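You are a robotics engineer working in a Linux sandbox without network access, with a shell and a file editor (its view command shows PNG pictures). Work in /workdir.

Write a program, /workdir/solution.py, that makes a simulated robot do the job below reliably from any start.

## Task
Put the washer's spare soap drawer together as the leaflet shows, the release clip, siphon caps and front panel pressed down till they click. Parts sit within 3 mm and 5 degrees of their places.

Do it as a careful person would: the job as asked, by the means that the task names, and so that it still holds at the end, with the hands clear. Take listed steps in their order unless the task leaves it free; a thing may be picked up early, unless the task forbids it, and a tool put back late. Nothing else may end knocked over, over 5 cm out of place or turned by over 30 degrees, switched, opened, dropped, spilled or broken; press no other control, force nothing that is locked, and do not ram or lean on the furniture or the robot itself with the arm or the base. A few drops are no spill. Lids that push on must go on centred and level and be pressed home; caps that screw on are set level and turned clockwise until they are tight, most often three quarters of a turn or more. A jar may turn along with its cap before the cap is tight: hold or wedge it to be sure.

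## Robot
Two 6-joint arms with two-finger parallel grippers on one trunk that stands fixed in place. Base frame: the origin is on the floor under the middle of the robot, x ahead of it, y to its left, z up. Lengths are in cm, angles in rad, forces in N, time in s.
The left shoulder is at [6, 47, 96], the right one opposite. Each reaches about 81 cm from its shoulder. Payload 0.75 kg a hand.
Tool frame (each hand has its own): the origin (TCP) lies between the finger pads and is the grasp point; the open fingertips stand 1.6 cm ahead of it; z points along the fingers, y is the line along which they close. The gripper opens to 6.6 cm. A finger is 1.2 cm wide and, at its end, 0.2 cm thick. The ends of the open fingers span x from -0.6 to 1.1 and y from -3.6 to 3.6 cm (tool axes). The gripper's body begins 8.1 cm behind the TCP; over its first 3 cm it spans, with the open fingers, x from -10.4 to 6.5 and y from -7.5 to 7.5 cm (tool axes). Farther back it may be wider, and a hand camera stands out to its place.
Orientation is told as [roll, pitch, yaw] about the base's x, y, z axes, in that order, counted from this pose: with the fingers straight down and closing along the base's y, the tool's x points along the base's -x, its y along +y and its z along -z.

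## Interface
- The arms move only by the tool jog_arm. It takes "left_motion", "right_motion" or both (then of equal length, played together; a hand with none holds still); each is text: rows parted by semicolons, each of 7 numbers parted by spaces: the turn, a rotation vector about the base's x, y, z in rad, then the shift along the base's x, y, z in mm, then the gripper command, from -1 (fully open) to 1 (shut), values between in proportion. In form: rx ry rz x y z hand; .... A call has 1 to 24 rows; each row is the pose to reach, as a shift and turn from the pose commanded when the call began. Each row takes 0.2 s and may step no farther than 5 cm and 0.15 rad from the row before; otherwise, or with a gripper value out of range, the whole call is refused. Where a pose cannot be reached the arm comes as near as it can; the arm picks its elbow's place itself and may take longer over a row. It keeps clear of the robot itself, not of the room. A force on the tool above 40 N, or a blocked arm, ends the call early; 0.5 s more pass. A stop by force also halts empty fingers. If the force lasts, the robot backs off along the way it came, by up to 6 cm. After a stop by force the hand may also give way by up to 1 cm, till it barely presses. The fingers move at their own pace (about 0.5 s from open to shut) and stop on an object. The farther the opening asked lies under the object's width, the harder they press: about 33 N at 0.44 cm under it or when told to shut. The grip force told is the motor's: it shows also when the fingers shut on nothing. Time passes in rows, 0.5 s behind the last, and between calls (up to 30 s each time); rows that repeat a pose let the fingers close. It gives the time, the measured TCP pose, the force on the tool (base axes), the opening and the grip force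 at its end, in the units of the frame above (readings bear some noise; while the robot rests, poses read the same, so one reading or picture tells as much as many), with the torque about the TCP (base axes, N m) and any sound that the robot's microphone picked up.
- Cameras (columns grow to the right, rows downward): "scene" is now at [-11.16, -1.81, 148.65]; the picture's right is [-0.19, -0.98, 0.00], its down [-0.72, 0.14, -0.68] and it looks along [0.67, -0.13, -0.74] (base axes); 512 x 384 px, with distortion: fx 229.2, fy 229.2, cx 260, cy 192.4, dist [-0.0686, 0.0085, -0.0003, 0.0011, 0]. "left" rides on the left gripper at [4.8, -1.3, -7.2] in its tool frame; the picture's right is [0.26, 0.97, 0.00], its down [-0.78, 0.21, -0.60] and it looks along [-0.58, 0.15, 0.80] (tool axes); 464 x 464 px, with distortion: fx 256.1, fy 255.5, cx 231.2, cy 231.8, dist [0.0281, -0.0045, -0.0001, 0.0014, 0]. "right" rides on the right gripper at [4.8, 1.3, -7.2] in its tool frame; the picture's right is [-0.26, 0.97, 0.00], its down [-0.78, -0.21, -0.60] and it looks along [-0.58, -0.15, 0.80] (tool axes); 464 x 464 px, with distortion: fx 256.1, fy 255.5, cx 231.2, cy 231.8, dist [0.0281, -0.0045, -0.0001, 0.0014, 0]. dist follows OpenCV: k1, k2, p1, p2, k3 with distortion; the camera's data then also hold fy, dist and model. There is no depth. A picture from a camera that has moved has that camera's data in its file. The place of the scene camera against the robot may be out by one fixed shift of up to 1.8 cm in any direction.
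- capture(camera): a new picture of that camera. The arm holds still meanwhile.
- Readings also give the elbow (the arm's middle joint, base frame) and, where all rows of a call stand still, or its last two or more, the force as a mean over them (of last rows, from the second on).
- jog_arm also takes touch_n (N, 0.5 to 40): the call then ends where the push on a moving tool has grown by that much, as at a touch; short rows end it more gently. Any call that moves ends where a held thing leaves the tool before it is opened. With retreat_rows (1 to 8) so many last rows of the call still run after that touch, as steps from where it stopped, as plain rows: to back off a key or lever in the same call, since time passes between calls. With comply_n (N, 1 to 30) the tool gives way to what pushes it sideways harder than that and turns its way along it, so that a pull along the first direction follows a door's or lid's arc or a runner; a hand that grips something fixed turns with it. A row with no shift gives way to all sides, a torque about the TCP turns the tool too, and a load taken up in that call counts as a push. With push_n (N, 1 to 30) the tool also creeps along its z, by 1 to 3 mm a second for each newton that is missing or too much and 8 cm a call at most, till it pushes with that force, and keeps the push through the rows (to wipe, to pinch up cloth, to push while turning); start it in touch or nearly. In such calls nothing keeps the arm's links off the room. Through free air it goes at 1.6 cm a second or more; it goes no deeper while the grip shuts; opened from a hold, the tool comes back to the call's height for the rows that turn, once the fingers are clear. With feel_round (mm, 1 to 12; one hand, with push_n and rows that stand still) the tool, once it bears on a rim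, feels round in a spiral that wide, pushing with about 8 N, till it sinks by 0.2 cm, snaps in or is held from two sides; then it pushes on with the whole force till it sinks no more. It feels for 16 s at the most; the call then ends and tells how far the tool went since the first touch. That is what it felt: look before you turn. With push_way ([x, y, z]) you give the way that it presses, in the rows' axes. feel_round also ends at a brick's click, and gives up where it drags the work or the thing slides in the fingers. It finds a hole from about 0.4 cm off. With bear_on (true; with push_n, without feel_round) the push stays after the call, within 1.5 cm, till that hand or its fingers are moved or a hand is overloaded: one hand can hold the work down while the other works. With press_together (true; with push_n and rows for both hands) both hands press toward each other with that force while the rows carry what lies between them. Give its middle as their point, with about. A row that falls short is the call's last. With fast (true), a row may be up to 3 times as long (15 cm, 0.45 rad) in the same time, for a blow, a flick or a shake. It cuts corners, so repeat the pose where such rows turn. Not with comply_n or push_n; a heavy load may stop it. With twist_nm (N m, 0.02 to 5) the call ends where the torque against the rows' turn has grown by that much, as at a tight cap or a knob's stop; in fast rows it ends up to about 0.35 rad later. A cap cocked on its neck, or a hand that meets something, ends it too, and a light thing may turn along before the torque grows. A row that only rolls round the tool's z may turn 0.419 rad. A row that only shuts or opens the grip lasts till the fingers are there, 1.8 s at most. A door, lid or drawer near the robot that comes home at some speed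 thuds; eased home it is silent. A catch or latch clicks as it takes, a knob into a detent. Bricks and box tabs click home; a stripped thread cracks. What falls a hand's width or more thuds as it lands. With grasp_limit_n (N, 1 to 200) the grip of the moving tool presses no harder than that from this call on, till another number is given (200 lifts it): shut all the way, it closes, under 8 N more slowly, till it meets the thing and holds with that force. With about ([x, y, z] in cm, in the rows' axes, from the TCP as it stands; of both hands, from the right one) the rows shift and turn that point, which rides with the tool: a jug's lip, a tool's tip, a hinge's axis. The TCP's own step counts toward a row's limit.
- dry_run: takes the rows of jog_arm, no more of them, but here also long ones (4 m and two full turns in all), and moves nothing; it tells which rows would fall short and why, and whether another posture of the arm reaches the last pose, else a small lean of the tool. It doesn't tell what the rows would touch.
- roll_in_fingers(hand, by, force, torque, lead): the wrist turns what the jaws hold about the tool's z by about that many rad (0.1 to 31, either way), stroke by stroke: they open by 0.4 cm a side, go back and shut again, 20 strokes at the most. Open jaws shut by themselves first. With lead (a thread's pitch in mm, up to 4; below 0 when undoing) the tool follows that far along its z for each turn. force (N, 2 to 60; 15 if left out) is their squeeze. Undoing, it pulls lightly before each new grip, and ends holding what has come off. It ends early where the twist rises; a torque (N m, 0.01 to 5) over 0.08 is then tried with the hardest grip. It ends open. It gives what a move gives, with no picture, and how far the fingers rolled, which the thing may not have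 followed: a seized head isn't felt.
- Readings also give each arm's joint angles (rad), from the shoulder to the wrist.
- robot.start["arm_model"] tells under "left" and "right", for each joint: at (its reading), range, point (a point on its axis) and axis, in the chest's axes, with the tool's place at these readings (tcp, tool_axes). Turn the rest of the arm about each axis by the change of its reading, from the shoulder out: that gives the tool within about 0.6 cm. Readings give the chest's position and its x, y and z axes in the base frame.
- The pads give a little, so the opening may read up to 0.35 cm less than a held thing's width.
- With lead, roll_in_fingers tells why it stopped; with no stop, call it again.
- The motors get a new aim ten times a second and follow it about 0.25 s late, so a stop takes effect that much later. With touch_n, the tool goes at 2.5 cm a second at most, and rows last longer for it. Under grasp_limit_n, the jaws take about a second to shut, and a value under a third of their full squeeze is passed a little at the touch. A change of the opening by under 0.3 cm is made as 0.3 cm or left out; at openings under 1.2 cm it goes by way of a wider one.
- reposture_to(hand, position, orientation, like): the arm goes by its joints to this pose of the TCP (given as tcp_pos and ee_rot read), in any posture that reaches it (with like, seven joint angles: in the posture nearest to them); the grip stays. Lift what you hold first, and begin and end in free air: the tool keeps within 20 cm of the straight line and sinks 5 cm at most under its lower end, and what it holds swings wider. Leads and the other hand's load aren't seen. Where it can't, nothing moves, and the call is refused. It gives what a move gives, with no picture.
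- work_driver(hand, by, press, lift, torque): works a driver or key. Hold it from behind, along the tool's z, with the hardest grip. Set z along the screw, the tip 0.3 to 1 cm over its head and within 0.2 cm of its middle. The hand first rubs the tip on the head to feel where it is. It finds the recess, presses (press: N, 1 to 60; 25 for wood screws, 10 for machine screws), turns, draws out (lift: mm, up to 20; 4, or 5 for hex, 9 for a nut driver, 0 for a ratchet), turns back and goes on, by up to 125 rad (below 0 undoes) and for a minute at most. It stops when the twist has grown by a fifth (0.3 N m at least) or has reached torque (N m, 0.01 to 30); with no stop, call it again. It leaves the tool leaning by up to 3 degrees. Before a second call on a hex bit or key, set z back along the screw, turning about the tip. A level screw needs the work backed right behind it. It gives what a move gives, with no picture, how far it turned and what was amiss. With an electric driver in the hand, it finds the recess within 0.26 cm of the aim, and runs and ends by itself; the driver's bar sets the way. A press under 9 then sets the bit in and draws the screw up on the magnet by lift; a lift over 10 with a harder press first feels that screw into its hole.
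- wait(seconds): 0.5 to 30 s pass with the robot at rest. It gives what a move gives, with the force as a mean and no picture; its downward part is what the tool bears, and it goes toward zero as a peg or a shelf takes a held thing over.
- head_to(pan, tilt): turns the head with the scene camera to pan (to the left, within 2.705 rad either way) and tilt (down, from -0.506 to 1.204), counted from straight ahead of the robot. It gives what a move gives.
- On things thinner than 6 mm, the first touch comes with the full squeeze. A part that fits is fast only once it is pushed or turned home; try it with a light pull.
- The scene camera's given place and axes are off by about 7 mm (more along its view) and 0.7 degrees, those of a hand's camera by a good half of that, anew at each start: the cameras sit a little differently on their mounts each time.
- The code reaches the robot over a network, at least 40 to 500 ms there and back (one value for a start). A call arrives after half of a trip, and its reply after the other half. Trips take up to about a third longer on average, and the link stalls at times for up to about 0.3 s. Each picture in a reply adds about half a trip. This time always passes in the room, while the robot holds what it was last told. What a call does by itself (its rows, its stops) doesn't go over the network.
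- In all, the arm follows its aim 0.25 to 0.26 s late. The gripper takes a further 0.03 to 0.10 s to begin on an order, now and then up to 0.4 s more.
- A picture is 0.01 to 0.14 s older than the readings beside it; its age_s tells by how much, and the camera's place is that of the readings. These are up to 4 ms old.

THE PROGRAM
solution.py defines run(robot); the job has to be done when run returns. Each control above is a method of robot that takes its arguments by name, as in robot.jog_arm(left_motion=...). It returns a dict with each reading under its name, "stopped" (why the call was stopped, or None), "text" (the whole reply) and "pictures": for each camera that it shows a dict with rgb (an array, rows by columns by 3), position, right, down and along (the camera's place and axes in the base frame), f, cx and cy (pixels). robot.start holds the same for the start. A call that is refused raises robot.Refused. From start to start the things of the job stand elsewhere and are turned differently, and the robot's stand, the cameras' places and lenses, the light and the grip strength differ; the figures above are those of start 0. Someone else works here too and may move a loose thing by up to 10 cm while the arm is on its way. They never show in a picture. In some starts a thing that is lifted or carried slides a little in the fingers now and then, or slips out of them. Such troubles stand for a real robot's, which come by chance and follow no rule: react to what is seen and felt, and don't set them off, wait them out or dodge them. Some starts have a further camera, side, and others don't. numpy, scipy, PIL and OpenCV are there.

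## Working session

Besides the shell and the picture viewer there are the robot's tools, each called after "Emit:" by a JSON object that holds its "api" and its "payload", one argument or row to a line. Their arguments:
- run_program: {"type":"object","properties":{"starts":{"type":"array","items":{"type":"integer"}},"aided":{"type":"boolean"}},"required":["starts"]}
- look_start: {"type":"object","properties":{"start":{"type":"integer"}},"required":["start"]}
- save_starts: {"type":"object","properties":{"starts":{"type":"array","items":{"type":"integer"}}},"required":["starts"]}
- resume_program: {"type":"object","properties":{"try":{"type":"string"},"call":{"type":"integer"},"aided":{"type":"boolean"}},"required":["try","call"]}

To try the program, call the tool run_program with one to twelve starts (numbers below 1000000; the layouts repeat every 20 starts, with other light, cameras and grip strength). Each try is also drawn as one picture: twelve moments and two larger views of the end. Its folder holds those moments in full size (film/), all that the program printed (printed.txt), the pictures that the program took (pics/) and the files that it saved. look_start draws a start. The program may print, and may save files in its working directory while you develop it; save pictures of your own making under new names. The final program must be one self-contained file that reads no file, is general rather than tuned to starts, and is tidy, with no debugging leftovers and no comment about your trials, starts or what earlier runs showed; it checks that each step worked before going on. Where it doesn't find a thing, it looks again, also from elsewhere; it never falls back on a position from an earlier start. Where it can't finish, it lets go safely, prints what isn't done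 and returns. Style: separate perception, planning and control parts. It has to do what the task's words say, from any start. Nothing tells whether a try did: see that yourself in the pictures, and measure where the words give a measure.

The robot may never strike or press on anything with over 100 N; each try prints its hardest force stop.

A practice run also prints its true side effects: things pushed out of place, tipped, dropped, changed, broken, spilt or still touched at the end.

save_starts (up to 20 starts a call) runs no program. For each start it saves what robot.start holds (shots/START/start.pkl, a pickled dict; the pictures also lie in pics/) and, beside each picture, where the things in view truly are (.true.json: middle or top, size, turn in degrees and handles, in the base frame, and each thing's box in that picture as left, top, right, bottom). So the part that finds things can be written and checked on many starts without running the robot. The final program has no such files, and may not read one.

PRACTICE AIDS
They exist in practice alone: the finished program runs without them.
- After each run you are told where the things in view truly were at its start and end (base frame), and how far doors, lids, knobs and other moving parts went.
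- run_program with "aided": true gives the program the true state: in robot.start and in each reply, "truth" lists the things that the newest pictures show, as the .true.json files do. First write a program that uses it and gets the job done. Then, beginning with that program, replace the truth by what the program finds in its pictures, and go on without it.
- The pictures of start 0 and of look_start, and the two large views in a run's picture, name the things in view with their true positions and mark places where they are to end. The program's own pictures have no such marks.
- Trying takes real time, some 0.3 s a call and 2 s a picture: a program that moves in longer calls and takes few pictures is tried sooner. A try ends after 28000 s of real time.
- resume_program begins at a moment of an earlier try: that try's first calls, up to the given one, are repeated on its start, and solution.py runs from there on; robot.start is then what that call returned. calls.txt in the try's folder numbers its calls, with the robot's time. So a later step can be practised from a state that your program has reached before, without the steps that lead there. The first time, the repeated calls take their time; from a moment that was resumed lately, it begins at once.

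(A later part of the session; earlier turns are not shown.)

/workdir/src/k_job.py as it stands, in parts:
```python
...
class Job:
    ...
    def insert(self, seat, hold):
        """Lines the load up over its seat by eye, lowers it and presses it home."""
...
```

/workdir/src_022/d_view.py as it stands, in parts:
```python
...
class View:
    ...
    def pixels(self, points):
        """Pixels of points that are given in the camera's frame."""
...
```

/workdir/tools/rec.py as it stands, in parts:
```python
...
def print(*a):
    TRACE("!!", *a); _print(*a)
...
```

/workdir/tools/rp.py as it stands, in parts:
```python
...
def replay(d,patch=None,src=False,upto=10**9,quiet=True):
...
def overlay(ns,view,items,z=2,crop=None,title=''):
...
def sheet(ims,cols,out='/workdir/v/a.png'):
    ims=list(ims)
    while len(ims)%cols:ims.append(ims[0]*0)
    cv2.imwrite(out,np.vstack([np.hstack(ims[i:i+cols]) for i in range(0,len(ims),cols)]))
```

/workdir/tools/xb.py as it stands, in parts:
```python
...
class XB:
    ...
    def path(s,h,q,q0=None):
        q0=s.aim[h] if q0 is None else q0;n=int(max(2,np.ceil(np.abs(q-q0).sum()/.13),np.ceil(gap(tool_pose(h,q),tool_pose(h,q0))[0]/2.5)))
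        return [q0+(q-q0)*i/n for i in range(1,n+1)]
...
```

```bash
cd /workdir && cat src/i*.py
```

```text
# ======================================================================================
# Planning: what stands where, and the room that a hand needs
# ======================================================================================

PINCH = np.array([0.28, 0, 1.25])      # the point of the tool that is brought onto a pinch
TIP = np.array([0.28, 0, 1.75])        # the end of the shut fingers
PALM = np.concatenate([box_skin(box, 1.5) for box in (
    (-4.5, 4.0, -7.5, 7.5, -15, -8.1), (3.0, 6.5, -3.5, 3.5, -11, -6.8), (-10.4, -4.5, -3.2, 3.2, -14, -8.1),
    (-3, 3, -3, 3, -23, -15))])
TRUNK_FRONT, TRUNK_TOP = 18.0, 84.0


@functools.lru_cache(maxsize=None)
def hand_points(opening):
    """Points on the outside of a hand, in the tool frame."""
    points = [PALM]
    for z in (1.75, 1.5, 1.25, 1.0, 0.7, 0.4, 0, -0.5, -1, -1.6, -2.3, -3, -3.8, -4.6, -5.5, -6.4, -7.3):
        x0, x1, y0, y1 = (np.interp(-z, -FINGER_SECTIONS[:, 0], column) for column in FINGER_SECTIONS[:, 1:].T)
        points.append([(x, side * (y + opening / 2), z)
                       for x in np.linspace(x0, x1, 4) for y in (y0, y1) for side in BOTH])
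    return np.concatenate(points)


HAND_CORNERS = hand_points(2.0)[ConvexHull(hand_points(2.0)).vertices]


def clearance_among(solids, points, most):
    for shape, pose in solids:
        most = min(most, shape.clearance(carry(inverse(pose), points), max(most, 0)))
    return most


class World:
    def __init__(self):
        self.table = 74.0
        self.body = Thing("drawer body", BODY)
        self.parts = [Thing("siphon cap" if seat.kind is CAP else seat.name, seat.kind) for seat in SEATS]
        self.things = [self.body] + self.parts
        self.ground = None
        self.body_in_doubt = True

    @property
    def loose(self):
        return [part for part in self.parts if part.pose is not None and not part.seat]

    @property
    def drawer(self):
        """The body and the parts that are in it."""
        return [self.body] + [part for part in self.parts if part.seat]

    @property
    def assembled(self):
        """The body and the parts that have been seen at home in it."""
        return [self.body] + [part for part in self.parts if part.at_home]

    @property
    def riders(self):
        return [(part.kind.shape.thinned(0.3), part.seat.pose) for part in self.assembled[1:]]

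    def occupant(self, seat):
        return next((part for part in self.parts if part.seat is seat), None)

    def home(self, seat):
        return self.body.pose @ seat.pose

    def solids(self, without=()):
        return [(thing.kind.shape, thing.pose) for thing in self.things
                if thing.pose is not None and thing not in without]

    def without(self, things):
        other = copy.copy(self)
        other.things = [thing for thing in self.things if thing not in things]
        return other

    def move(self, thing, pose):
        """Takes a new pose of a thing; with the body goes all that sits in it."""
        move = pose @ inverse(thing.pose)
        for moved in self.drawer if thing is self.body else [thing]:
            moved.pose = move @ moved.pose

    def doubt(self, thing):
        """Marks a thing as one that has to be found anew."""
        if thing is self.body:
            self.body_in_doubt = True
        else:
            thing.lose()

    def clearance(self, points, without=(), most=2.5):
        """How near points come to the things, to what else stands about, to the trunk and to
        the leaning leaflet. Until the table is mapped, all that is near it counts as taken."""
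        x, _, z = points.T
        leaflet = self.ground.leaflet if self.ground else 64
        least = min(most, np.min(0.9 * (leaflet - x) + 0.33 * (z - self.table)),
                    np.min(np.maximum(x - TRUNK_FRONT, z - TRUNK_TOP)))
        if not self.ground:
            return min(least, self.headroom(points) - 9)
        points = points[z < self.table + 15]
        if not len(points):
            return least
        return clearance_among(self.solids(without), points, min(least, self.ground.clearance(points)))

    def clearance_without(self, thing):
        return lambda points, most: self.clearance(points, [thing], most)

    def headroom(self, points):
        return points[:, 2].min() - self.table

    def lift_needed(self, points, without, least):
        """How far points must rise, from `least` on, to be clear of everything."""
        return next((lift for lift in np.arange(least, 9, 0.5) if self.clearance(points + lift * Z, without) > 1.4), 9)

    def room(self, points, without=()):
        """How much bare table there is round each point (x, y)."""
        distances = [footprint_distance(*solid, points) for solid in self.solids(without)]
        return np.min(distances + [self.ground.room(points)], axis=0)


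def excess(value):
    return np.maximum(value, 0)


def strain(angles):
    """How awkward postures are; infinite where they come too near a joint's end."""
    _, shoulder, elbow, forearm, pitch, roll = np.moveaxis(angles, -1, 0)
    possible = ((-1.0 < shoulder) & (shoulder < 1.19) & (0.45 < elbow) & (elbow < 2.6) & (np.abs(forearm) < 2.5)
                & (0.25 < pitch) & (pitch < 2.05) & (np.abs(roll) < 2.9))
    cost = (4 * excess(0.95 - elbow) ** 2 + 20 * excess(shoulder - 1.0) ** 2 + 300 * excess(shoulder - 1.12) ** 2
            + 0.15 * forearm ** 2 + 4 * excess(0.6 - pitch) ** 2 + excess(np.abs(roll) - 2.4) ** 2)
    return np.where(possible, cost, np.inf)


def tilt(poses):
    """How far the fingers lean from straight down."""
    return np.arccos(np.clip(-poses[..., 2, 2], -1, 1))


def arched_path(world, model, start, goal, points, without=()):
    """Joint angles from start to goal, lifted at the shoulder so that the points that ride
    on the tool pass over everything. None if they cannot."""
    swing = np.abs(goal - start) @ (25, 25, 20, 10, 11, 7)
    line = np.linspace(start, goal, int(swing) + 3)
    up = np.array([0, -1, 0, 0, 0, 0])

    def lift_needed(angles):
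        for lift in np.arange(0, 0.6, 0.025):
            there = carry(model.tool(angles + lift * up), points)
            if world.headroom(there) > 1.2 and world.clearance(there, without, 1.9) > 1.8:
                return lift
        return np.inf

    lifts = np.array([lift_needed(angles) for angles in line])
    if np.isinf(lifts).any():
        return None
    lifts = np.minimum(np.maximum.accumulate(lifts), np.maximum.accumulate(lifts[::-1])[::-1])
    places = np.arange(len(lifts))
    lifts = np.max(lifts - 0.015 * excess(np.abs(places[:, None] - places) - 2), axis=1)
    return np.concatenate([[start], line + lifts[:, None] * up, [goal]])


# ======================================================================================
# Planning: where to look from
# ======================================================================================

def viewpoints(model, target, distance, elevations, sight):
    """Postures, with their strain, in which the hand's camera has the target along `sight`."""
    turns = np.arange(0, 2 * np.pi, np.pi / 8)
    eulers = [(azimuth, QUARTER + elevation, roll) for azimuth in turns for elevation in elevations for roll in turns]
    cameras = np.tile(np.eye(4), (len(eulers), 1, 1))
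    cameras[:, :3, :3] = Rotation.from_euler("ZYZ", eulers).as_matrix()
    cameras[:, :3, 3] = target - distance * cameras[:, :3, :3] @ unit(sight)
    tools = cameras @ inverse(model.mount)
    angles = model.angles(tools)
    cost = strain(angles) + excess(tilt(tools) - 0.9) * 3
    return angles[np.isfinite(cost)], cost[np.isfinite(cost)]


def choose_viewpoint(world, model, points, target, distance, near, unlike, sight, elevations=(0.9, 1.15, 1.4), without=()):
    """A posture that is free for the points that ride on the tool, has a clear sight of the
    target, is not far from the posture `near`, and looks otherwise than the camera poses
    `unlike`. None if there is none."""
    angles, cost = viewpoints(model, target, distance, elevations, sight)
    cameras = np.array([model.camera(posture) for posture in angles]).reshape(-1, 4, 4)
    cost = cost + 0.25 * np.abs(angles - near) @ (1, 1, 1, 1, 1, 0.7)
    for other in unlike:
        cost += 2 * np.exp(-np.sum((cameras[:, :3, 2] - other[:3, 2]) ** 2, axis=1) / 0.25)
        cost += 2 * np.exp(-np.sum((cameras[:, :3, :3] - other[:3, :3]) ** 2, axis=(1, 2)) / 1.5)
    for index in np.argsort(cost):
        hand = carry(model.tool(angles[index]), points)
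        line = np.linspace(target, cameras[index, :3, 3], 30)[3:]
        if world.headroom(hand) > 2 and world.clearance(hand) > 2 and (
                world.ground is None or world.clearance(line, without) > 0.8):
            return angles[index]
    return None


def least_seen(world, views, near=None):
    """The spot of the table that the views have shown least, of those not far from `near`."""
    ground = world.ground
    spots = ground.grid[::4, ::4]
    wanted = (ground.room(spots) > 1).astype(float)
    reach = 28 if near is None else 8
    near = world.body.middle if near is None else near
    wanted *= np.exp(-0.5 * (np.linalg.norm((spots - near)[..., :2], axis=2) / reach) ** 2)
    for view in views:
        shown = from_above(view, view.labels, spots + 2 * Z, cv2.INTER_NEAREST)[1]
        wanted *= 1 - 0.5 * shown * (np.linalg.norm(spots - view.pose[:3, 3], axis=2) < 34)
    return spots[peaks(cv2.GaussianBlur(wanted, (0, 0), 2), 0, 1)[0]] + 2 * Z


# ======================================================================================
# Planning: grasps, and chains of them by way of the table
# ======================================================================================

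HOVER = 3.5          # how far above a grasp the hand stops to look
REGRASP = 2.0        # the cost of setting a part down and taking it anew


class Grasp:
    """The tool's pose in a part's frame, with the opening for letting go."""

    def __init__(self, pose, width, cost=0.0):
        self.pose, self.width, self.cost = pose, width, cost
        self.loose = round(max(width + 0.7, 1.3), 2)


@functools.lru_cache(maxsize=None)
def grasps_of(kind):
    grasps = []
    for point, axis, width, cost in kind.pinches:
        for side, angle in itertools.product(BOTH[:1] if len(kind.twins) > 1 else BOTH, np.radians(range(0, 360, 10))):
            along = turn(axis * angle)[:3, :3] @ (X if axis[2] else -Z)
            axes = np.array([np.cross(side * axis, along), side * axis, along]).T
            grasp = Grasp(frame(point - axes @ PINCH, axes), width, cost)
            if kind.shape.clearance(carry(grasp.pose, hand_points(grasp.loose)), 1) > 0.08:
                grasps.append(grasp)
    return grasps


class Hold:
    """One hand holding a part that stands at a pose: how wide it may open there, and how far
    above that pose it must let go."""

    def __init__(self, side, grasp, pose, twin):
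        self.side, self.grasp, self.pose, self.twin = side, grasp, pose, twin
        self.tool = pose @ twin @ grasp.pose
        self.opening, self.drop = grasp.loose, 0.0

    @property
    def hand(self):
        return carry(self.tool, hand_points(self.opening))


def in_reach(model, tools, lift):
    """Whether the arm can take these poses, and those that far above them."""
    return np.isfinite(strain(model.angles(tools)) + strain(model.angles(shifted(tools, lift * Z))))


def room_on_table(world, thing, hold):
    """Completes a hold on a part that stands free; returns the cost of what is in its way."""
    best = np.inf
    for play in (2.4, 1.5, 1.0):
        opening = round(min(WIDEST, max(1.3, hold.grasp.width + play)), 2)
        hand = carry(hold.tool, hand_points(opening))
        own = min(thing.kind.shape.clearance(carry(inverse(hold.pose @ hold.twin), hand + lift * Z), 1) for lift in (0, 0.7, 1.5))
        free = min(world.clearance(hand + lift * Z, [thing], 1.5) for lift in (0, 1.5))
        if free > 0.3 and own > 0.07 and world.headroom(hand) > 0.2 and world.headroom(hand[:len(PALM)]) > 0.8:
            cost = (1.5 - free) ** 2 + 0.4 * (2.4 - play) ** 2
            if cost < best:
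                best, hold.opening = cost, opening
        if best < 0.3:
            break
    return best


def room_at_seat(clearance, table, hold, seat, margin=0.15):
    """Completes a hold on a part in its seat; returns the cost of letting go early, or of a tight fit."""
    hand = carry(hold.tool, np.concatenate([hand_points(hold.grasp.loose), hand_points(hold.grasp.width)[len(PALM):]]))
    drops = np.arange(0, min(seat.entered - 0.3, 2.0), 0.25)
    for hold.drop in drops:
        free = clearance(hand + hold.drop * Z, 1)
        if free > margin and all(clearance(hand + (hold.drop + lift) * Z, 1) > margin for lift in (0.6, 1.5)):
            palm = clearance(hand[:len(PALM)] + hold.drop * Z, 1.5)
            if palm > 4 * margin and hand[:, 2].min() + hold.drop > table + 0.8:
                tight = excess(0.4 - free - 0.3 * (drops[-1] - hold.drop))
                return 0.7 * hold.drop + (1.5 - palm) + 3 * tight + (1.0 if hold.drop and seat.kind.clicks else 0)
    return np.inf


def seat_effort(model, seat, tools, own_costs, home):
    """How ill these poses of the tool suit an arm for putting a part in at `home`."""
    telling = home[..., :3, :3] @ seat.kind.telling
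    blind = np.sum(tools[..., :3, 1] * telling, axis=-1) * model.mount[1, 3] < 0
    pressing = 0.08 * seat.kind.clicks * np.eye(6)[1]
    cost = 2.2 * tilt(tools) ** 2 + own_costs + 0.7 * blind + 1.5 * strain(model.angles(tools) + pressing)
    return np.where(np.isfinite(strain(model.angles(shifted(tools, (seat.guided + 2.5) * Z)))), cost, np.inf)


def parking_places(world, thing, rests, keep_out=None):
    """Poses on bare table at which a part may be set down, and their costs."""
    spots = np.array(list(itertools.product(np.arange(26, 62, 2.5), np.arange(-35, 40, 2.5))))
    poses, costs = [], []
    for rest in rests:
        round_foot = thing.kind.stands_round(rest)
        for yaw in np.radians(range(0, 1 if round_foot else 360, 15)):
            laid = turn(Z * yaw) @ rest
            foot = spots[:, None] + carry(laid, box_skin(thing.kind.shape.span, 3.0))[:, :2]
            room = world.room(foot, [thing]).min(axis=1)
            if keep_out is not None:
                room = np.minimum(room, keep_out(foot).min(axis=1))
            cost = 0.08 * excess(5 - room) ** 2 + 0.012 * np.linalg.norm(spots - thing.middle[:2], axis=1)
            left = room > 1.5
            for _ in range(30 if round_foot else 10):
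                if left.any():
                    best = np.flatnonzero(left)[np.argmin(cost[left])]
                    left &= np.linalg.norm(spots - spots[best], axis=1) > (3 if round_foot else 6)
                    poses.append(shifted(laid, (*spots[best], world.table)))
                    costs.append(cost[best])
    return poses, costs


class Transfer:
    """Finds the cheapest chain of holds that takes a part to a seat or, without one, to bare
    table outside keep_out. grip: the side and the grasp with which the part is held already.
    shunned: sides and grasps that have failed. Holds are checked against the things only
    when a chain uses them."""

    def __init__(self, world, models, thing, seat=None, keep_out=None, grip=None, shunned=()):
        self.world, self.models, self.thing, self.seat = world, models, thing, seat
        kind = thing.kind
        self.grasps = [grip[1]] if grip else grasps_of(kind)
        lying = [rest for rest in kind.rests[1:] if rest[2, 2] > thing.pose[2, 2] - 0.3]
        parks, costs = parking_places(world, thing, kind.rests[:1] + lying, keep_out)
        self.poses = [thing.pose] + ([world.home(seat)] if seat else []) + parks
        self.place_cost = np.r_[np.zeros(len(self.poses) - len(parks)), costs]
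        self.goals = [1] if seat else list(range(1, len(self.poses)))
        table = [self._list_holds(node, shunned) for node in range(len(self.poses))]
        self.checked = {}
        if grip:
            table[0], self.checked[0] = [(0, SIDES.index(grip[0]), 0, 0, 0)], None
        table = np.concatenate(table)
        self.node, self.side, self.twin, self.grasp = table[:, :4].T.astype(int)
        self.cost, self.carrier = table[:, 4], self.side * len(self.grasps) + self.grasp

    def _list_holds(self, node, shunned):
        """Rows of node, side, twin, grasp and cost: the holds at one pose that an arm reaches."""
        kind, at_seat = self.thing.kind, node == 1 and self.seat is not None
        offsets = np.array([grasp.pose for grasp in self.grasps])
        tools = self.poses[node] @ kind.twins[:, None] @ offsets
        slant = np.abs(tools[..., 2, 1])
        lowest = (tools[..., 2, :3] @ HAND_CORNERS.T).min(axis=-1) + tools[..., 2, 3] - self.world.table
        twin, grasp = np.nonzero((tilt(tools) < 1.15) & (lowest > 0.15) & (slant < 0.15 + (slant.min() if node == 0 else 0)))
        tools, own = tools[twin, grasp], np.array([grasp.cost for grasp in self.grasps])[grasp]
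        rows = []
        for number, side in enumerate(SIDES):
            model = self.models[side]
            if at_seat:
                cost = seat_effort(model, self.seat, tools, own, self.poses[node])
            else:
                cost = np.where(in_reach(model, tools, HOVER), strain(model.angles(tools)), np.inf) + 0.8 * tilt(tools) ** 2 + 0.4 * own
            if node == 0:
                cost += [1.5 * shunned.count((side, self.grasps[index])) for index in grasp]
            rows.append(np.c_[0 * twin + node, 0 * twin + number, twin, grasp, cost][np.isfinite(cost)])
        return np.concatenate(rows)

    def _check(self, entry):
        world, node = self.world, self.node[entry]
        hold = Hold(SIDES[self.side[entry]], self.grasps[self.grasp[entry]], self.poses[node], self.thing.kind.twins[self.twin[entry]])
        if node == 1 and self.seat:
            self.cost[entry] += room_at_seat(world.clearance_without(self.thing), world.table, hold, self.seat)
        else:
            self.cost[entry] += room_on_table(world, self.thing, hold)
        self.checked[entry] = hold

    def _cheapest(self):
        """The entries of the cheapest chain as far as is known, and its cost."""
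        to_go = np.full(len(self.poses), np.inf)
        to_go[self.goals] = self.place_cost[self.goals]
        layers = []
        for _ in range(4):
            placing = self.cost + to_go[self.node]
            carrying = np.full(2 * len(self.grasps), np.inf)
            np.minimum.at(carrying, self.carrier, placing)
            taking = self.cost + carrying[self.carrier]
            layers.append((placing, taking))
            to_go = np.full(len(self.poses), np.inf)
            np.minimum.at(to_go, self.node, taking + REGRASP + self.place_cost[self.node])
            to_go[:2] = np.inf
        totals = [np.min(taking[self.node == 0], initial=np.inf) for _, taking in layers]
        chain, node = [], 0
        for placing, taking in layers[np.argmin(totals)::-1] if np.isfinite(min(totals)) else []:
            chain.append(np.argmin(np.where(self.node == node, taking, np.inf)))
            chain.append(np.argmin(np.where(self.carrier == self.carrier[chain[-1]], placing, np.inf)))
            node = self.node[chain[-1]]
        return chain, min(totals)

    def plan(self):
        """The holds, by turns for taking and for placing, and their whole cost."""
        for _ in range(1500):
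            chain, cost = self._cheapest()
            unchecked = [entry for entry in chain if entry not in self.checked]
            if not unchecked:
                return [self.checked[entry] for entry in chain], cost
            for entry in unchecked:
                self._check(entry)
        return [], np.inf


def room_wanted(world, models, part):
    """For a part that is hemmed in: where the hand would be if what hinders it were away."""
    neighbours = [other for other in world.loose if other is not part]
    for away in (neighbours, neighbours + world.drawer):
        holds, _ = Transfer(world.without(away), models, part).plan()
        if holds:
            return holds[0].hand
    drag = plan_drag(world.without(neighbours), models, part)
    return drag.hold.hand if drag else None


def choose_press(world, models, part):
    """The side and the tool's pose for pressing a part down with the shut fingers, where it
    stands highest. None if no hand gets there."""
    turns = np.arange(0, 2 * np.pi, np.pi / 8)
    eulers = [(azimuth, np.pi - lean, roll) for azimuth in turns for lean in np.arange(0, 1.1, 0.15) for roll in turns]
    axes = np.array([frame(axes=matrix) for matrix in Rotation.from_euler("ZYZ", eulers).as_matrix()]) @ frame(-TIP)
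    options = []
    for rank, point in enumerate(carry(part.pose, part.kind.presses)):
        tools = shifted(axes, point)
        for side, model in models.items():
            cost = 3 * tilt(tools) ** 2 + strain(model.angles(tools)) + 0.3 * rank - 5 * point[2]
            options += [(cost[index], side, tools[index]) for index in np.flatnonzero(in_reach(model, tools, HOVER))]
    for _, side, tool in sorted(options, key=lambda option: option[0]):
        hand = carry(tool, hand_points(0))
        if world.clearance(hand + 0.5 * Z, most=1) > 0.1 and world.clearance(hand[:len(PALM)]) > 1:
            return side, tool
    return None


# ======================================================================================
# Planning: sliding things over the table to where the hands reach them
# ======================================================================================

OUT_OF_REACH = 30.0


@functools.lru_cache(maxsize=None)
def seat_options(seat):
    """The tool's poses, in the body's frame, that leave the hand room at a seat, and their costs."""
    solids = [(BODY.shape, frame())] + [(earlier.kind.shape, earlier.pose) for earlier in SEATS[:SEATS.index(seat)]]
    holds = [Hold(None, grasp, seat.pose, twin) for twin in seat.kind.twins[::1 + len(seat.kind.twins) // 16]
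             for grasp in grasps_of(seat.kind)]
    holds = [hold for hold in holds if tilt(hold.tool) < 1.15 and abs(hold.tool[2, 1]) < 0.15]
    costs = np.array([hold.grasp.cost + room_at_seat(functools.partial(clearance_among, solids), 0, hold, seat) for hold in holds])
    return np.array([hold.tool for hold in holds])[np.isfinite(costs)], costs[np.isfinite(costs)]


def stance_cost(models, poses, seats):
    """For each pose of the body, the cost of the best holds at these seats."""
    total = 0
    for seat in seats:
        tools, costs = seat_options(seat)
        each = [seat_effort(model, seat, poses[:, None] @ tools, costs, poses[:, None]) for model in models.values()]
        total = total + np.minimum(np.min(each, axis=(0, 2)), OUT_OF_REACH)
    return total


class Slide:
    """A move of a thing over the table: its poses on the way, the things that are in its way
    and the hold on it."""

    def __init__(self, world, thing, goal):
        self.world, self.thing, self.hold = world, thing, None
        self.poses = [between(thing.pose, goal, share) for share in np.linspace(0, 1, 7)]
        self.blockers = [other for other in [world.body] + world.loose if other is not thing and self._blocks(other)]

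    def distance(self, points):
        return np.min([footprint_distance(self.thing.kind.shape, pose, points) for pose in self.poses], axis=0)

    def _blocks(self, other):
        outline = carry(other.pose, other.kind.skin)[:, :2]
        return self.distance(outline).min() < min(1.8, footprint_distance(self.thing.kind.shape, self.poses[0], outline).min() - 0.1)

    def is_possible(self):
        """Whether it keeps to bare table, and only loose parts are in its way."""
        outlines = [carry(pose, self.thing.kind.skin) for pose in self.poses]
        if self.thing is self.world.body:
            outlines.append(carry(self.poses[-1] @ SEATS[-1].pose, PANEL.skin))
        rooms = [self.world.ground.room(outline).min() for outline in outlines]
        return min(rooms) > min(1.5, rooms[0] - 0.1) and self.world.body not in self.blockers

    def choose_hold(self, models, grasps):
        """Finds the best hold for the whole way; returns its cost."""
        world, thing = self.world, self.thing
        moving = self.blockers + (world.drawer if thing is world.body else [thing])
        tools = np.array(self.poses)[:, None] @ np.array([grasp.pose for grasp in grasps])
        options = []
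        for side, model in models.items():
            cost = np.where(in_reach(model, tools, HOVER), strain(model.angles(tools)), np.inf).max(axis=0) + 0.8 * tilt(tools[0]) ** 2
            options += [(cost[index] + 0.4 * grasps[index].cost, side, index) for index in np.flatnonzero(np.isfinite(cost))]
        for cost, side, index in sorted(options)[:60]:
            self.hold = Hold(side, grasps[index], self.poses[0], frame())
            if np.isfinite(room_on_table(world, thing, self.hold)):
                hands = np.concatenate([carry(tool, hand_points(self.hold.opening)) for tool in tools[2::2, index]])
                if world.clearance(hands, moving) > 0.6:
                    return cost
        return np.inf


def plan_slide(world, models, keep_free=None):
    """The slide of the body that pays best for the seats still to be filled, or None.
    keep_free: points that it has to get clear of."""
    start, seats = world.body.pose, [seat for seat in SEATS if not world.occupant(seat)]
    best, best_cost = None, stance_cost(models, start[None], seats)[0] + (keep_free is not None) * OUT_OF_REACH / 2
    if best_cost < 3 + len(seats):
        return None
    yaws, xs, ys = np.meshgrid(np.radians(range(-72, 73, 12)), *[np.arange(-12, 13, 1.5)] * 2, indexing="ij")
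    poses = np.array([turn(Z * (heading(start[:3, 0]) + yaw), (*(start[:2, 3] + (x, y)), world.table))
                      for yaw, x, y in zip(yaws.flat, xs.flat, ys.flat)])
    costs = np.reshape([stance_cost(models, some, seats) for some in np.split(poses, len(yaws))], yaws.shape)
    near_miss = ndimage.maximum_filter(costs, footprint=[[(0, 1, 0), (1, 1, 1), (0, 1, 0)]])
    distances, angles = np.hypot(xs, ys), np.abs(yaws)
    costs += 0.15 * (near_miss - costs) + 2 + 0.15 * distances + angles + 2.0 * ((distances > 4.6) | (angles > 0.45))
    costs = costs.ravel()
    for index in np.argsort(costs):
        if costs[index] >= best_cost:
            break
        if keep_free is not None and BODY.shape.clearance(carry(inverse(poses[index]), keep_free), 2) < 1.5:
            continue
        slide = Slide(world, world.body, poses[index])
        cost = costs[index] + (REGRASP + 0.5) * len(slide.blockers)
        if cost < best_cost and slide.is_possible():
            cost += 0.5 * slide.choose_hold(models, grasps_of(BODY))
            if cost < best_cost:
                best, best_cost = slide, cost
    return best


def rough_grasps(world, part):
    """Level pinches across a part from all round, however its faces lie. They do for dragging it."""
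    shape, grasps = part.kind.shape, []
    length = max(np.diag(np.ptp(shape.span, axis=1)), key=lambda axis: np.linalg.norm(part.pose[:2, :3] @ axis))
    points = [shape.middle + share * length for share in (-0.3, -0.15, 0, 0.15, 0.3)] + [pinch[0] for pinch in part.kind.pinches]
    eulers = list(itertools.product(np.radians(range(0, 360, 12)), np.pi - np.radians((0, 25, 40, 50, 60)), (0, np.pi)))
    for axes, point in itertools.product(Rotation.from_euler("ZYZ", eulers).as_matrix(), points):
        tool = frame(carry(part.pose, point) + 0.15 * Z - axes @ PINCH, axes)
        if world.headroom(carry(tool, HAND_CORNERS)) > 0.25:
            grasp = inverse(part.pose) @ tool
            if shape.clearance(carry(grasp, hand_points(WIDEST)), 1) > 0.3:
                askew = 1 - np.abs(grasp[:3, 1]).max()
                grasps.append(Grasp(grasp, WIDEST - 2.4, 0.5 * np.linalg.norm(point - shape.middle) + 6 * askew))
    return grasps


def plan_drag(world, models, part):
    """A slide that brings a part which no proper grasp gets at towards the robot's middle, or None."""
    grasps, inwards = rough_grasps(world, part), heading((35, 0, 0) - part.middle)
    slides = [Slide(world, part, shifted(part.pose, carry(turn(Z * (inwards + bend)), length * X)))
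              for length in (7, 4) for bend in (0, 0.5, -0.5, 1, -1)]
    for slide in sorted(slides, key=lambda slide: len(slide.blockers)) if grasps else []:
        if slide.is_possible() and np.isfinite(slide.choose_hold(models, grasps)):
            return slide
    return None
```

```bash
cd /workdir && cat src/k*.py
```

```text
# ======================================================================================
# The job
# ======================================================================================

OUTWARD = {"left": 1, "right": -1}
FIRM, GENTLE = (14, 24, 34, 44, 56), (6,)           # forces for parts that click, and for the others
SHUT = 0.08                                         # the opening that fingers with nothing between them stay under
PAST_THE_LOAD = np.array([0, -0.5, 1])              # where a camera sees past what its hand holds


class Setback(Exception):
    """A step did not go as planned; the things are looked at anew."""


class Job:
    def __init__(self, robot):
        self.link, self.world = Link(robot), World()
        self.arms = {side: Arm(self.link, side, ArmModel(side, GIVEN_MOUNT[side])) for side in SIDES}
        self.eyes = Eyes(self.link, self.arms, self.world)
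        self.busy = set(SIDES)              # the arms that are not parked
        self.arm = self.arms["left"]        # the arm that moved last
        self.load = self.grip = None        # the part in its hand, and the grasp that it has on it
        self.taken = None                   # the hold with which that part was taken
        self.shunned = []                   # the sides and grasps that have failed

    @property
    def held(self):
        """The load's pose in the tool's frame."""
        return inverse(self.grip.pose)

    # ---- getting about

    def outline(self, arm):
        """Points on a hand and on what it holds, in the tool's frame."""
        points = hand_points(round(max(arm.opening, arm.asked_opening), 1))
        return np.concatenate([points, carry(self.held, self.load.kind.skin)]) if self.load else points

    def travel(self, arm, goal, parking=False):
        """Takes a hand, with what it holds, over everything to the goal's joint angles."""
        if not parking:
            for side in self.busy - {arm.side}:
                self.park(self.arms[side])
            self.busy.add(arm.side)
        self.arm = arm
        path = arched_path(self.world, arm.model, arm.angles, goal, self.outline(arm), [self.load])
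        if path is None:
            raise Setback("there is no free way")
        arm.follow(path, 2.5 if self.load else 3.5)
        if arm.adrift:
            arm.anchor(goal)

    def park(self, arm):
        self.travel(arm, joint_angles(arm.side, frame((26, 38 * OUTWARD[arm.side], 103), FINGERS_DOWN)), parking=True)
        self.busy.discard(arm.side)

    def lift(self, least=HOVER):
        """Takes the hand straight up till it is clear."""
        height = self.world.lift_needed(carry(self.arm.pose, self.outline(self.arm)), [self.load], least)
        if height:
            self.arm.rise(height)

    def look(self):
        view = self.eyes.look(self.arm)
        if self.load:
            self.load.pose = view.tool @ self.held
        return view

    def look_at(self, target, distance, unlike=(), arms=None, **options):
        """A view of the target from the first arm that can give one, in a list; else an empty list."""
        nearest = sorted(self.arms.values(), key=lambda arm: np.linalg.norm(target - SHOULDER[arm.side]) - 10 * (arm is self.arm))
        for arm in [self.arm] if self.load else arms or nearest:
            points = self.outline(arm) if self.load else hand_points(WIDEST)
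            goal = choose_viewpoint(self.world.without([self.load]), arm.model, points, np.array(target, float), distance,
                                    arm.angles, [view.pose for view in unlike], PAST_THE_LOAD if self.load else Z, **options)
            if goal is not None:
                arm.asked_opening = 0 if self.load else WIDEST
                with contextlib.suppress(Setback, Stopped):
                    self.travel(arm, goal)
                    return [self.look()]
        return []

    # ---- finding things

    def survey(self):
        """Each hand looks at the body and round it from several sides."""
        world, views = self.world, []
        for side, arm in self.arms.items():
            own, out = [], OUTWARD[side]
            for x, y in ((46, 5 + 4 * out), (42, 20 * out), (50, -5 * out), (32, 0), (52, 28 * out)):
                if world.body.pose is None:
                    for view in self.look_at((x, y, world.table), 32, own, [arm]):
                        self.eyes.note_body(view)
                        own.append(view)
            if world.body.pose is None:
                raise Setback("the drawer's body is not to be seen")
            for number, (x, y, distance) in enumerate(((-4, 3, 30), (-14, 14, 26), (2, 16, 26), (-14, 2, 26), (0, 0, 22),
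                                                       (-4, 8, 24), (-6, 0, 26), (-4, 6, 28), (-6, 4, 24), (-3, 3, 26))):
                if number < 6 or sum(sighting[0] == side for sighting in self.eyes.sightings) < 6:
                    for view in self.look_at(world.body.middle + (x, y * out, 0), distance, own, [arm]):
                        self.eyes.note_body(view)
                        own.append(view)
            views += own
        self.eyes.calibrate(views)
        self.eyes.find_parts(views, remap=True)
        self.search_parts(12, views, remap=True)

    def search_body(self):
        world, views = self.world, []
        for x, y, distance in ((-3, 0, 27), (0, 0, 32), (-4, 9, 28), (-4, -9, 28), (-12, 0, 28), (3, 0, 24)):
            if world.body_in_doubt:
                for view in self.look_at(world.body.middle + (x, y, 0), distance, views):
                    self.eyes.find_body(view)
                    views.append(view)
                    TRACE("body search", world.body_in_doubt, world.body.pose[:3, 3])
        if world.body_in_doubt:
            raise Setback("the drawer's body is not to be seen")

    def search_parts(self, looks, views=(), remap=False):
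        """Looks, each time where least has been seen, till all parts are found."""
        world, views = self.world, list(views)
        for _ in range(looks):
            missing = [part for part in world.parts if part.pose is None]
            if not missing:
                return
            spot = least_seen(world, views, missing[0].last_seen)
            TRACE("search", [part.name for part in missing], spot)
            views += self.look_at(spot, 22, views[-2:], elevations=(1.15, 1.4)) or self.look_at(spot, 26, views[-2:])
            if len(views) > 2:
                self.eyes.find_parts(views, remap)

    # ---- taking and placing

    def hover(self, thing, hold):
        """Goes above a hold, and makes sure that the thing stands as it was planned with."""
        arm, world = self.arms[hold.side], self.world
        arm.asked_opening = hold.opening
        self.travel(arm, arm.reach(shifted(hold.tool, HOVER * Z)))
        view = self.look()
        there = thing is world.body or self.eyes.confirm(thing, view)
        self.eyes.review(view, thing)
        if thing is world.body:
            self.eyes.track_body(view)
        if not there:
            thing.lose()
            raise Setback(f"the {thing.name} is no longer there")
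        shift, angle = thing.kind.gap(thing.pose, hold.pose)
        if shift > 0.6 or angle > 0.15 or world.body_in_doubt:
            raise Setback(f"things stand otherwise at the {thing.name}")

    def close_on(self, thing, hold):
        """From above a hold, goes down and shuts the fingers on a thing. Returns whether they hold something."""
        arm = self.arm
        thing.pose = thing.pose @ hold.twin
        tool = thing.pose @ hold.grasp.pose
        arm.settle(shifted(tool, HOVER * Z), Gauge(PINCH, (0.15, 0.15, 0.4)))
        miss = arm.lower(tool, PINCH)
        if miss[2] < 0.5:
            arm.set_opening(0)
        TRACE("  grasp", miss, "opening", arm.opening, hold.grasp.width)
        return miss[2] < 0.5 and arm.opening > SHUT

    def pick(self, part, hold):
        self.hover(part, hold)
        if self.close_on(part, hold) and abs(self.arm.opening - hold.grasp.width + 0.1) < 0.35:
            view = self.look()
            fit = self.eyes.refit(part, view, part.pose)[1]
            TRACE("  taken", round(fit.share, 2), carry(fit.pose - part.pose, part.kind.shape.middle))
            if fit.share > 0.25:
                self.load, self.grip, self.taken = part, Grasp(inverse(fit.pose) @ view.tool, hold.grasp.width), hold
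                part.views = []
                return self.lift()
        self.shunned.append((hold.side, hold.grasp))
        self.let_go(hold.opening)
        part.lose()
        raise Setback(f"the {part.name} is not in the fingers")

    def let_go(self, opening, rise=HOVER):
        self.load = None
        self.arm.set_opening(opening)
        self.lift(rise)

    def look_at_load(self):
        """A view in which the load's pose in the fingers has been found anew."""
        view, part = self.look(), self.load
        held = self.eyes.track_held(part, view, self.held)
        if held is None or self.arm.opening < self.grip.width - 0.5:
            raise Setback(f"the {part.name} is not seen in the fingers")
        self.grip, part.pose = Grasp(inverse(held), self.grip.width), view.tool @ held
        return view

    def set_down(self, hold):
        arm, part = self.arm, self.load

        def tool(height):
            return shifted(hold.pose @ hold.twin, height * Z) @ self.grip.pose

        self.travel(arm, arm.reach(tool(HOVER)))
        self.eyes.review(self.look_at_load(), part)
        middle = carry(self.held, part.kind.shape.middle)
        arm.settle(tool(1.2), Gauge(middle, (0.25, 0.25, 0.4)))
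        miss = arm.lower(tool(-0.1), middle)
        TRACE("  down", miss)
        arm.relax()
        part.pose = part.kind.rested(arm.pose @ self.held, self.world.table)
        self.let_go(hold.opening)

    def insert(self, seat, hold):
        """Lines the load up over its seat by eye, lowers it and presses it home."""
        arm, part, world = self.arm, self.load, self.world

        def tool(offset):
            return world.home(seat) @ frame(offset) @ hold.twin @ self.grip.pose

        def gauge():
            return Gauge(carry(self.held, part.kind.ends), seat.play, world.body.pose[:3, :3])

        def look():
            if not self.eyes.track_body(self.look_at_load()):
                raise Setback("the drawer's body is no longer there")
            TRACE("  miss", (inverse(world.home(seat)) @ part.pose)[:3, 3], np.degrees(turn_of(inverse(world.home(seat)) @ part.pose @ inverse(hold.twin))))

        def height():
            return (part.pose - world.home(seat))[2, 3]

        self.travel(arm, arm.reach(tool((seat.guided + 2.5) * Z)))
        look()
        clicks = self.link.clicks
        for aside in np.outer((1, 1, 1.8, 0.3), seat.aside):
            for _ in range(4):
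                mouth = aside + (seat.guided + 0.45) * Z
                arm.settle(tool(mouth), gauge())
                look()
                if gauge().misfit(arm.pose, tool(mouth)) < 1.4 or height() < seat.guided - 0.1:
                    break
            hold = Hold(arm.side, self.grip, world.home(seat), hold.twin)
            if np.isinf(room_at_seat(world.clearance_without(part), world.table, hold, seat, margin=0.03)):
                raise Setback(f"the {part.name} sits askew in the fingers")
            arm.lower(tool(aside + (hold.drop + 0.15) * Z), self.held[:3, 3])
            arm.relax()
            with contextlib.suppress(Setback):      # a poor view is no reason to pull the part out again
                look()
            if height() < max(seat.entered, hold.drop + 0.5) or self.link.clicks > clicks:
                break
            TRACE("  blocked")
            arm.rise(seat.guided + 1 - height())
        else:
            raise Setback(f"the {part.name} does not go in")
        part.clicked = self.link.clicks > clicks
        if not hold.drop and not part.clicked:
            part.clicked = arm.press(self.held[:3, 3], FIRM if part.kind.clicks else GENTLE)
        part.seat, part.pose = seat, world.home(seat)
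        TRACE("  clicked", part.clicked, "drop", hold.drop)
        self.let_go(self.grip.loose, max(HOVER, seat.guided + 1 - hold.drop))

    def move(self, part, holds, seat=None):
        """Carries out the first two holds of a chain."""
        TRACE(part.name, [(hold.side[0], round(57.3 * tilt(hold.tool)), hold.grasp.width) for hold in holds], "t", self.link.reply["time_s"])
        self.pick(part, holds[0])
        if seat and len(holds) == 2:
            self.insert(seat, holds[1])
        else:
            self.set_down(holds[1])

    # ---- making room

    def put_aside(self, part, keep_out):
        holds, _ = Transfer(self.world, self.eyes.models, part, keep_out=keep_out, shunned=self.shunned).plan()
        if not holds:
            raise Setback(f"there is no room for the {part.name}")
        self.move(part, holds)

    def slide(self, slide):
        """Clears the way, or if it is clear draws a thing over the table."""
        world, thing = self.world, slide.thing
        TRACE("slide", thing.name, (slide.poses[-1] - slide.poses[0])[:2, 3], np.degrees(gap(slide.poses[-1], slide.poses[0])[1]).round())
        if slide.blockers:
            return self.put_aside(slide.blockers[0], slide.distance)
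        self.hover(thing, slide.hold)
        arm = self.arm
        try:
            if self.close_on(thing, slide.hold):
                grasp = inverse(thing.pose) @ arm.pose
                arm.follow([arm.reach(pose @ grasp) for pose in slide.poses], 0.8)
                arm.relax()
                world.move(thing, thing.kind.rested(arm.pose @ inverse(grasp), world.table))
        finally:
            world.doubt(thing)
            self.let_go(slide.hold.opening)

    def make_room(self, part):
        """For a part that the hands do not get at: moves what hinders them, or the part itself."""
        world, models = self.world, self.eyes.models
        hand, slide = room_wanted(world, models, part), None
        if hand is not None:
            for other in world.loose:
                if other is not part and other.kind.shape.clearance(carry(inverse(other.pose), hand), 2) < 1:
                    return self.put_aside(other, lambda points: np.linalg.norm(points - part.middle[:2], axis=-1) - 9)
            if world.clearance(hand, [part]) < 1:
                slide = plan_slide(world, models, hand)
        slide = slide or plan_drag(world, models, part)
        if not slide:
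            part.lose()
            raise Setback(f"no hand gets at the {part.name}")
        self.slide(slide)

    # ---- checking

    def seen_at_home(self, part, views):
        """Whether the views show a part at home; None if they do not show it in its seat at all."""
        found = self.eyes.seating(part, views) if views else None
        if found is None:
            return None
        shift, angle = part.kind.gap(found, frame())
        TRACE("  seating", part.name, found[:3, 3], round(np.degrees(angle), 1))
        part.at_home = shift < 0.25 and angle < 0.06
        part.pose = self.world.home(part.seat) @ (frame() if part.at_home else found)
        return part.at_home

    def check_seating(self, part):
        """Whether a part sits at home, seen from where the hand is and then from elsewhere."""
        world, views = self.world, []
        for attempt in range(3):
            target = carry(world.home(part.seat), part.kind.shape.middle + 2 * Z)
            new = self.look_at(target, 17, views, elevations=(0.7, 0.95), without=[part, world.body]) if attempt else [self.look()]
            views += [view for view in new if self.eyes.track_body(view)]
            at_home = self.seen_at_home(part, views)
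            if at_home:
                return True
        if world.body_in_doubt:
            raise Setback("the drawer's body is no longer there")
        if at_home is None and not part.clicked:
            part.lose()
            raise Setback(f"the {part.name} is not in its seat")
        return False

    def press_home(self, part):
        """Presses a part down with the shut fingers."""
        world = self.world
        choice = choose_press(world, self.eyes.models, part)
        if choice is None:
            return
        arm, before = self.arms[choice[0]], world.body.pose
        arm.asked_opening = 0
        self.travel(arm, arm.reach(shifted(choice[1], HOVER * Z)))
        if not self.eyes.track_body(self.look()):
            raise Setback("the drawer's body is no longer there")
        tool = world.body.pose @ inverse(before) @ choice[1]
        arm.settle(shifted(tool, 1.2 * Z), Gauge(TIP, (0.08, 0.08, 0.3)))
        miss = arm.lower(shifted(tool, -(part.pose - world.home(part.seat))[2, 3] * Z), TIP)
        part.clicked |= arm.press(TIP, FIRM if part.kind.clicks else GENTLE)
        TRACE("  fingertip", miss, "clicked", part.clicked)
        self.lift()

    def secure(self, part):
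        """Sees to it that a part in its seat is home. One that stays high is to be put in anew."""
        for presses_left in (2, 1, 0):
            seated = self.check_seating(part)
            if (seated and (part.clicked or not part.kind.clicks)) or ((seated or part.clicked) and not presses_left):
                return
            if presses_left:
                self.press_home(part)
        part.seat, part.at_home = None, False
        raise Setback(f"the {part.name} stays above its seat")

    def inspect(self):
        """Looks the whole drawer over. Returns the seats whose parts are not seen at home."""
        world, views = self.world, []
        for target in ((0, -7, 5), (3, -3, 5), (-2, 4, 3)):
            new = self.look_at(carry(world.body.pose, target), 22, views, elevations=(0.95, 1.2), without=world.drawer)
            views += [view for view in new if self.eyes.track_body(view)]
        return [seat for seat in SEATS if not self.seen_at_home(world.occupant(seat), views)]

    # ---- the leaflet's steps

    def recover(self, seat=None):
        """Gets the hand clear and empty after a setback. A part that has left the fingers
        above its seat is looked for there first."""
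        arm, part = self.arm, self.load
        if part and arm.opening < max(self.grip.width - 0.5, SHUT):
            part.pose, self.load = arm.pose @ self.held, None
            if seat and seat.kind is part.kind and np.linalg.norm((part.pose - self.world.home(seat))[:2, 3]) < 1.5:
                part.seat, part.pose = seat, self.world.home(seat)
            else:
                part.lose()
        self.lift(0)
        with contextlib.suppress(Setback):
            self.search_body()
        if self.load:
            part.pose = arm.pose @ self.held
            self.shunned.append((arm.side, self.taken.grasp))
            holds, _ = Transfer(self.world, self.eyes.models, part, grip=(arm.side, self.grip)).plan()
            self.set_down(holds[1] if holds else self.taken)

    def advance(self, seat):
        """Does the next thing towards filling a seat."""
        world = self.world
        self.search_body()
        self.search_parts(4 if any(part.kind is seat.kind for part in world.loose) else 12)
        slide = plan_slide(world, self.eyes.models)
        if slide:
            return self.slide(slide)
        plans = [(part, *Transfer(world, self.eyes.models, part, seat, shunned=self.shunned).plan())
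                 for part in world.loose if part.kind is seat.kind]
        if not plans:
            raise Setback(f"no {seat.name} is to be seen")
        part, holds, _ = min(plans, key=lambda plan: plan[2])
        if holds:
            self.move(part, holds, seat)
        else:
            self.make_room(part)

    def fill(self, seat):
        """Works at one of the leaflet's steps till its part is home."""
        setbacks, shaken = 0, False
        for _ in range(30):
            try:
                if shaken:
                    self.recover(seat)
                    shaken = False
                if self.world.occupant(seat):
                    return self.secure(self.world.occupant(seat))
                self.advance(seat)
            except (Setback, Stopped) as trouble:
                print(f"{seat.name}: {trouble}")
                setbacks, shaken = setbacks + 1, True
                if setbacks > 10:
                    break
        raise Setback(f"the {seat.name} could not be put in")

    def withdraw(self):
        """Puts down what is still held, and takes both hands away."""
        with contextlib.suppress(Setback, Stopped):
            if self.load:
                self.recover()
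        for arm in sorted(self.arms.values(), key=lambda arm: arm is not self.arm):
            with contextlib.suppress(Setback, Stopped):
                self.park(arm)


def run(robot):
    job, to_do = Job(robot), list(SEATS)
    try:
        job.survey()
        for last_round in (False, True):
            while to_do:
                job.fill(to_do[0])
                to_do.pop(0)
            if not last_round:
                to_do = job.inspect()
    except (Setback, Stopped) as trouble:
        print(f"Stopping: {trouble}. Not done: {', '.join(seat.name for seat in to_do)}.")
    job.withdraw()
```

```bash
cd /workdir && cat tools/rp.py; cat tools/seeb.py | head -40; grep -h "found red" runs/02[1-4]_*/trace.txt | awk '{print $3,$4}' | sort | uniq -c | sort -k3 -n | awk '{printf "%s/%s(%s) ",$2,$3,$1}'
```

```text
"""replay(dir, patch=None, src=None): runs the recorded solution (or src) against the recorded replies; returns its namespace"""
import pickle,sys,glob,os,re,traceback,io,contextlib
os.environ['OMP_NUM_THREADS']='1'
import numpy as np,cv2
class End(BaseException):pass
class Fake:
    class Refused(Exception):pass
    def __init__(s,log,upto):s.log=log;s.start=log[0][2];s.i=0;s.upto=upto
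    def __getattr__(s,name):
        def call(**k):
            s.i+=1
            if s.i>=min(len(s.log),s.upto) :raise End('end at %d'%s.i)
            if s.log[s.i][0]!=name:raise End(f'diverged at {s.i}: {name} vs {s.log[s.i][0]}')
            if isinstance(s.log[s.i][2],str):raise s.Refused(s.log[s.i][2])
            return s.log[s.i][2]
        return call
def replay(d,patch=None,src=False,upto=10**9,quiet=True):
    d=glob.glob('/workdir/runs/'+d)[0]
    code=''.join(open(f).read() for f in sorted(glob.glob('/workdir/src/*.py'))) if src else open(d+'/solution.py').read().split('# ---- development only')[0]
    ns={'TRACE':(lambda *a:None) if quiet else print,'SAY':(lambda *a:None) if quiet else print};exec(compile(code,'sol','exec'),ns);f=Fake(pickle.load(open(d+'/rec.pkl','rb')),upto);ns['fake']=f
    J=ns['Job'];i0=J.__init__
    def init(s,r):i0(s,r);ns['job']=s
    J.__init__=init
    if patch:patch(ns)
    np.set_printoptions(precision=2,suppress=True,linewidth=200)
    if quiet:ns['print']=lambda *a,**k:None
    try:ns['run'](f)
    except (End,Exception) as e:
        tb=e.__traceback__;ns['frames']={}
        while tb:ns['frames'][tb.tb_frame.f_code.co_name]=tb.tb_frame.f_locals;tb=tb.tb_next
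        print('replay:',repr(e))
    return ns
def overlay(ns,view,items,z=2,crop=None,title=''):
    im=view.rgb[:,:,::-1].copy();im[view.blocked]*=0.8
    im=np.clip((im/np.percentile(im,99))**0.8*230,0,255)
    im=cv2.resize(im.astype(np.uint8),None,fx=z,fy=z,interpolation=cv2.INTER_CUBIC);allp=[]
    for k,(sh,T) in enumerate(items):
        px=ns['seen_edges'](view,sh,T,[o for j,o in enumerate(items) if j!=k])[1];allp.append(px)
        for u,v in px:cv2.circle(im,(int(((u+.5)*z-.5)*16),int(((v+.5)*z-.5)*16)),11,[(255,255,0),(0,255,255),(255,0,255),(0,0,255)][min(k,3)],-1,cv2.LINE_AA,4)
    if crop:
        c=np.array(crop[1:]) if len(crop)>1 else (allp[0].min(0)+allp[0].max(0))/2 if len(allp[0]) else np.array([232,232])
        im=cv2.getRectSubPix(im,(int(crop[0]*z),)*2,tuple(np.round(c*z)-.5))
    cv2.putText(im,title,(5,16),0,.5,(0,255,255),1);return im
def sheet(ims,cols,out='/workdir/v/a.png'):
    ims=list(ims)
    while len(ims)%cols:ims.append(ims[0]*0)
    cv2.imwrite(out,np.vstack([np.hstack(ims[i:i+cols]) for i in range(0,len(ims),cols)]))
"""seeb.py run call call ... : overlay of all things at these captures (after the following track)"""
import sys;sys.path.insert(0,'/workdir/tools')
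from rp import *
ims=[];want=list(map(int,sys.argv[2:]))
def patch(ns):
    E=ns['Eyes'];l0=E.look;F=ns['Link'];c0=F.call;st={}
    def flush():
        if 'v' in st:
            w=ns['job'].world;ims.append(overlay(ns,st.pop('v'),w.solids(),z=1.5 if len(want)>2 else 2,title=str(st['i'])))
    def look(s,arm):
        v=l0(s,arm)
        if ns['fake'].i in want:st.update(v=v,i=ns['fake'].i)
        return v
    def call(s,*a,**k):flush();return c0(s,*a,**k)
    E.look=look;F.call=call
ns=replay(sys.argv[1],patch,upto=max(want)+2)
sheet(ims,min(3,len(ims)) if len(ims)!=4 else 2,os.environ.get('OUT','/workdir/v/a.png'))
0.22/0.36(1) 0.26/0.39(1) 0.28/0.41(4) 0.28/0.42(1) 0.28/0.43(1) 0.29/0.43(3) 0.3/0.44(3) 0.33/0.45(1) 0.31/0.45(2) 0.31/0.46(3) 0.34/0.47(1) 0.35/0.47(1) 0.34/0.48(1) 0.34/0.49(3) 0.34/0.5(1) 0.37/0.5(1) 0.4/0.51(1) 0.35/0.52(1) 0.38/0.53(1) 0.4/0.53(1) 0.41/0.57(1) 0.44/0.57(1) 0.41/0.63(1) 0.42/0.68(1) 0.45/0.68(1) 0.49/0.69(1) 0.43/0.7(1) 0.45/0.7(1) 0.46/0.7(2) 0.43/0.71(1) 0.45/0.71(1) 0.47/0.71(2) 0.47/0.72(1) 0.45/0.72(2) 0.51/0.73(1) 0.46/0.73(2) 0.47/0.74(2) 0.48/0.74(2) 0.49/0.74(4) 0.48/0.75(1) 0.51/0.75(1) 0.5/0.75(2) 0.48/0.76(1) 0.5/0.76(1) 0.55/0.76(1) 0.49/0.76(3) 0.52/0.77(1) 0.56/0.77(1) 0.51/0.78(1) 0.52/0.78(1) 0.54/0.8(2) 0.55/0.81(2) 0.55/0.82(4) 0.58/0.85(1) 0.7/0.93(1) 
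```

```bash
cd /workdir && cat > /tmp/u1.py <<'E'
import sys;sys.path.insert(0,'/workdir/tools')
from rp import *
V=[]
def patch(ns):
    E=ns['Eyes'];l0=E.look
    def look(s,arm):
        v=l0(s,arm);V.append(v);return v
    E.look=look
ns=replay('024_start120',patch,upto=40)
w=ns['job'].world
ims=[]
for v in V[:12]:
    im=overlay(ns,v,[(w.parts[1].kind.shape,w.parts[1].pose)],z=0.8)
    p=v.pixels(ns['carry'](np.linalg.inv(v.pose),[(58.7,-15,w.table+1)]))[0]*0.8
    cv2.circle(im,(int(p[0]),int(p[1])),14,(255,0,255),1)
    ims.append(im)
sheet(ims,4)
print(len(V))
E
OMP_NUM_THREADS=1 python3 /tmp/u1.py
```

```text
replay: End('end at 40')
13
```

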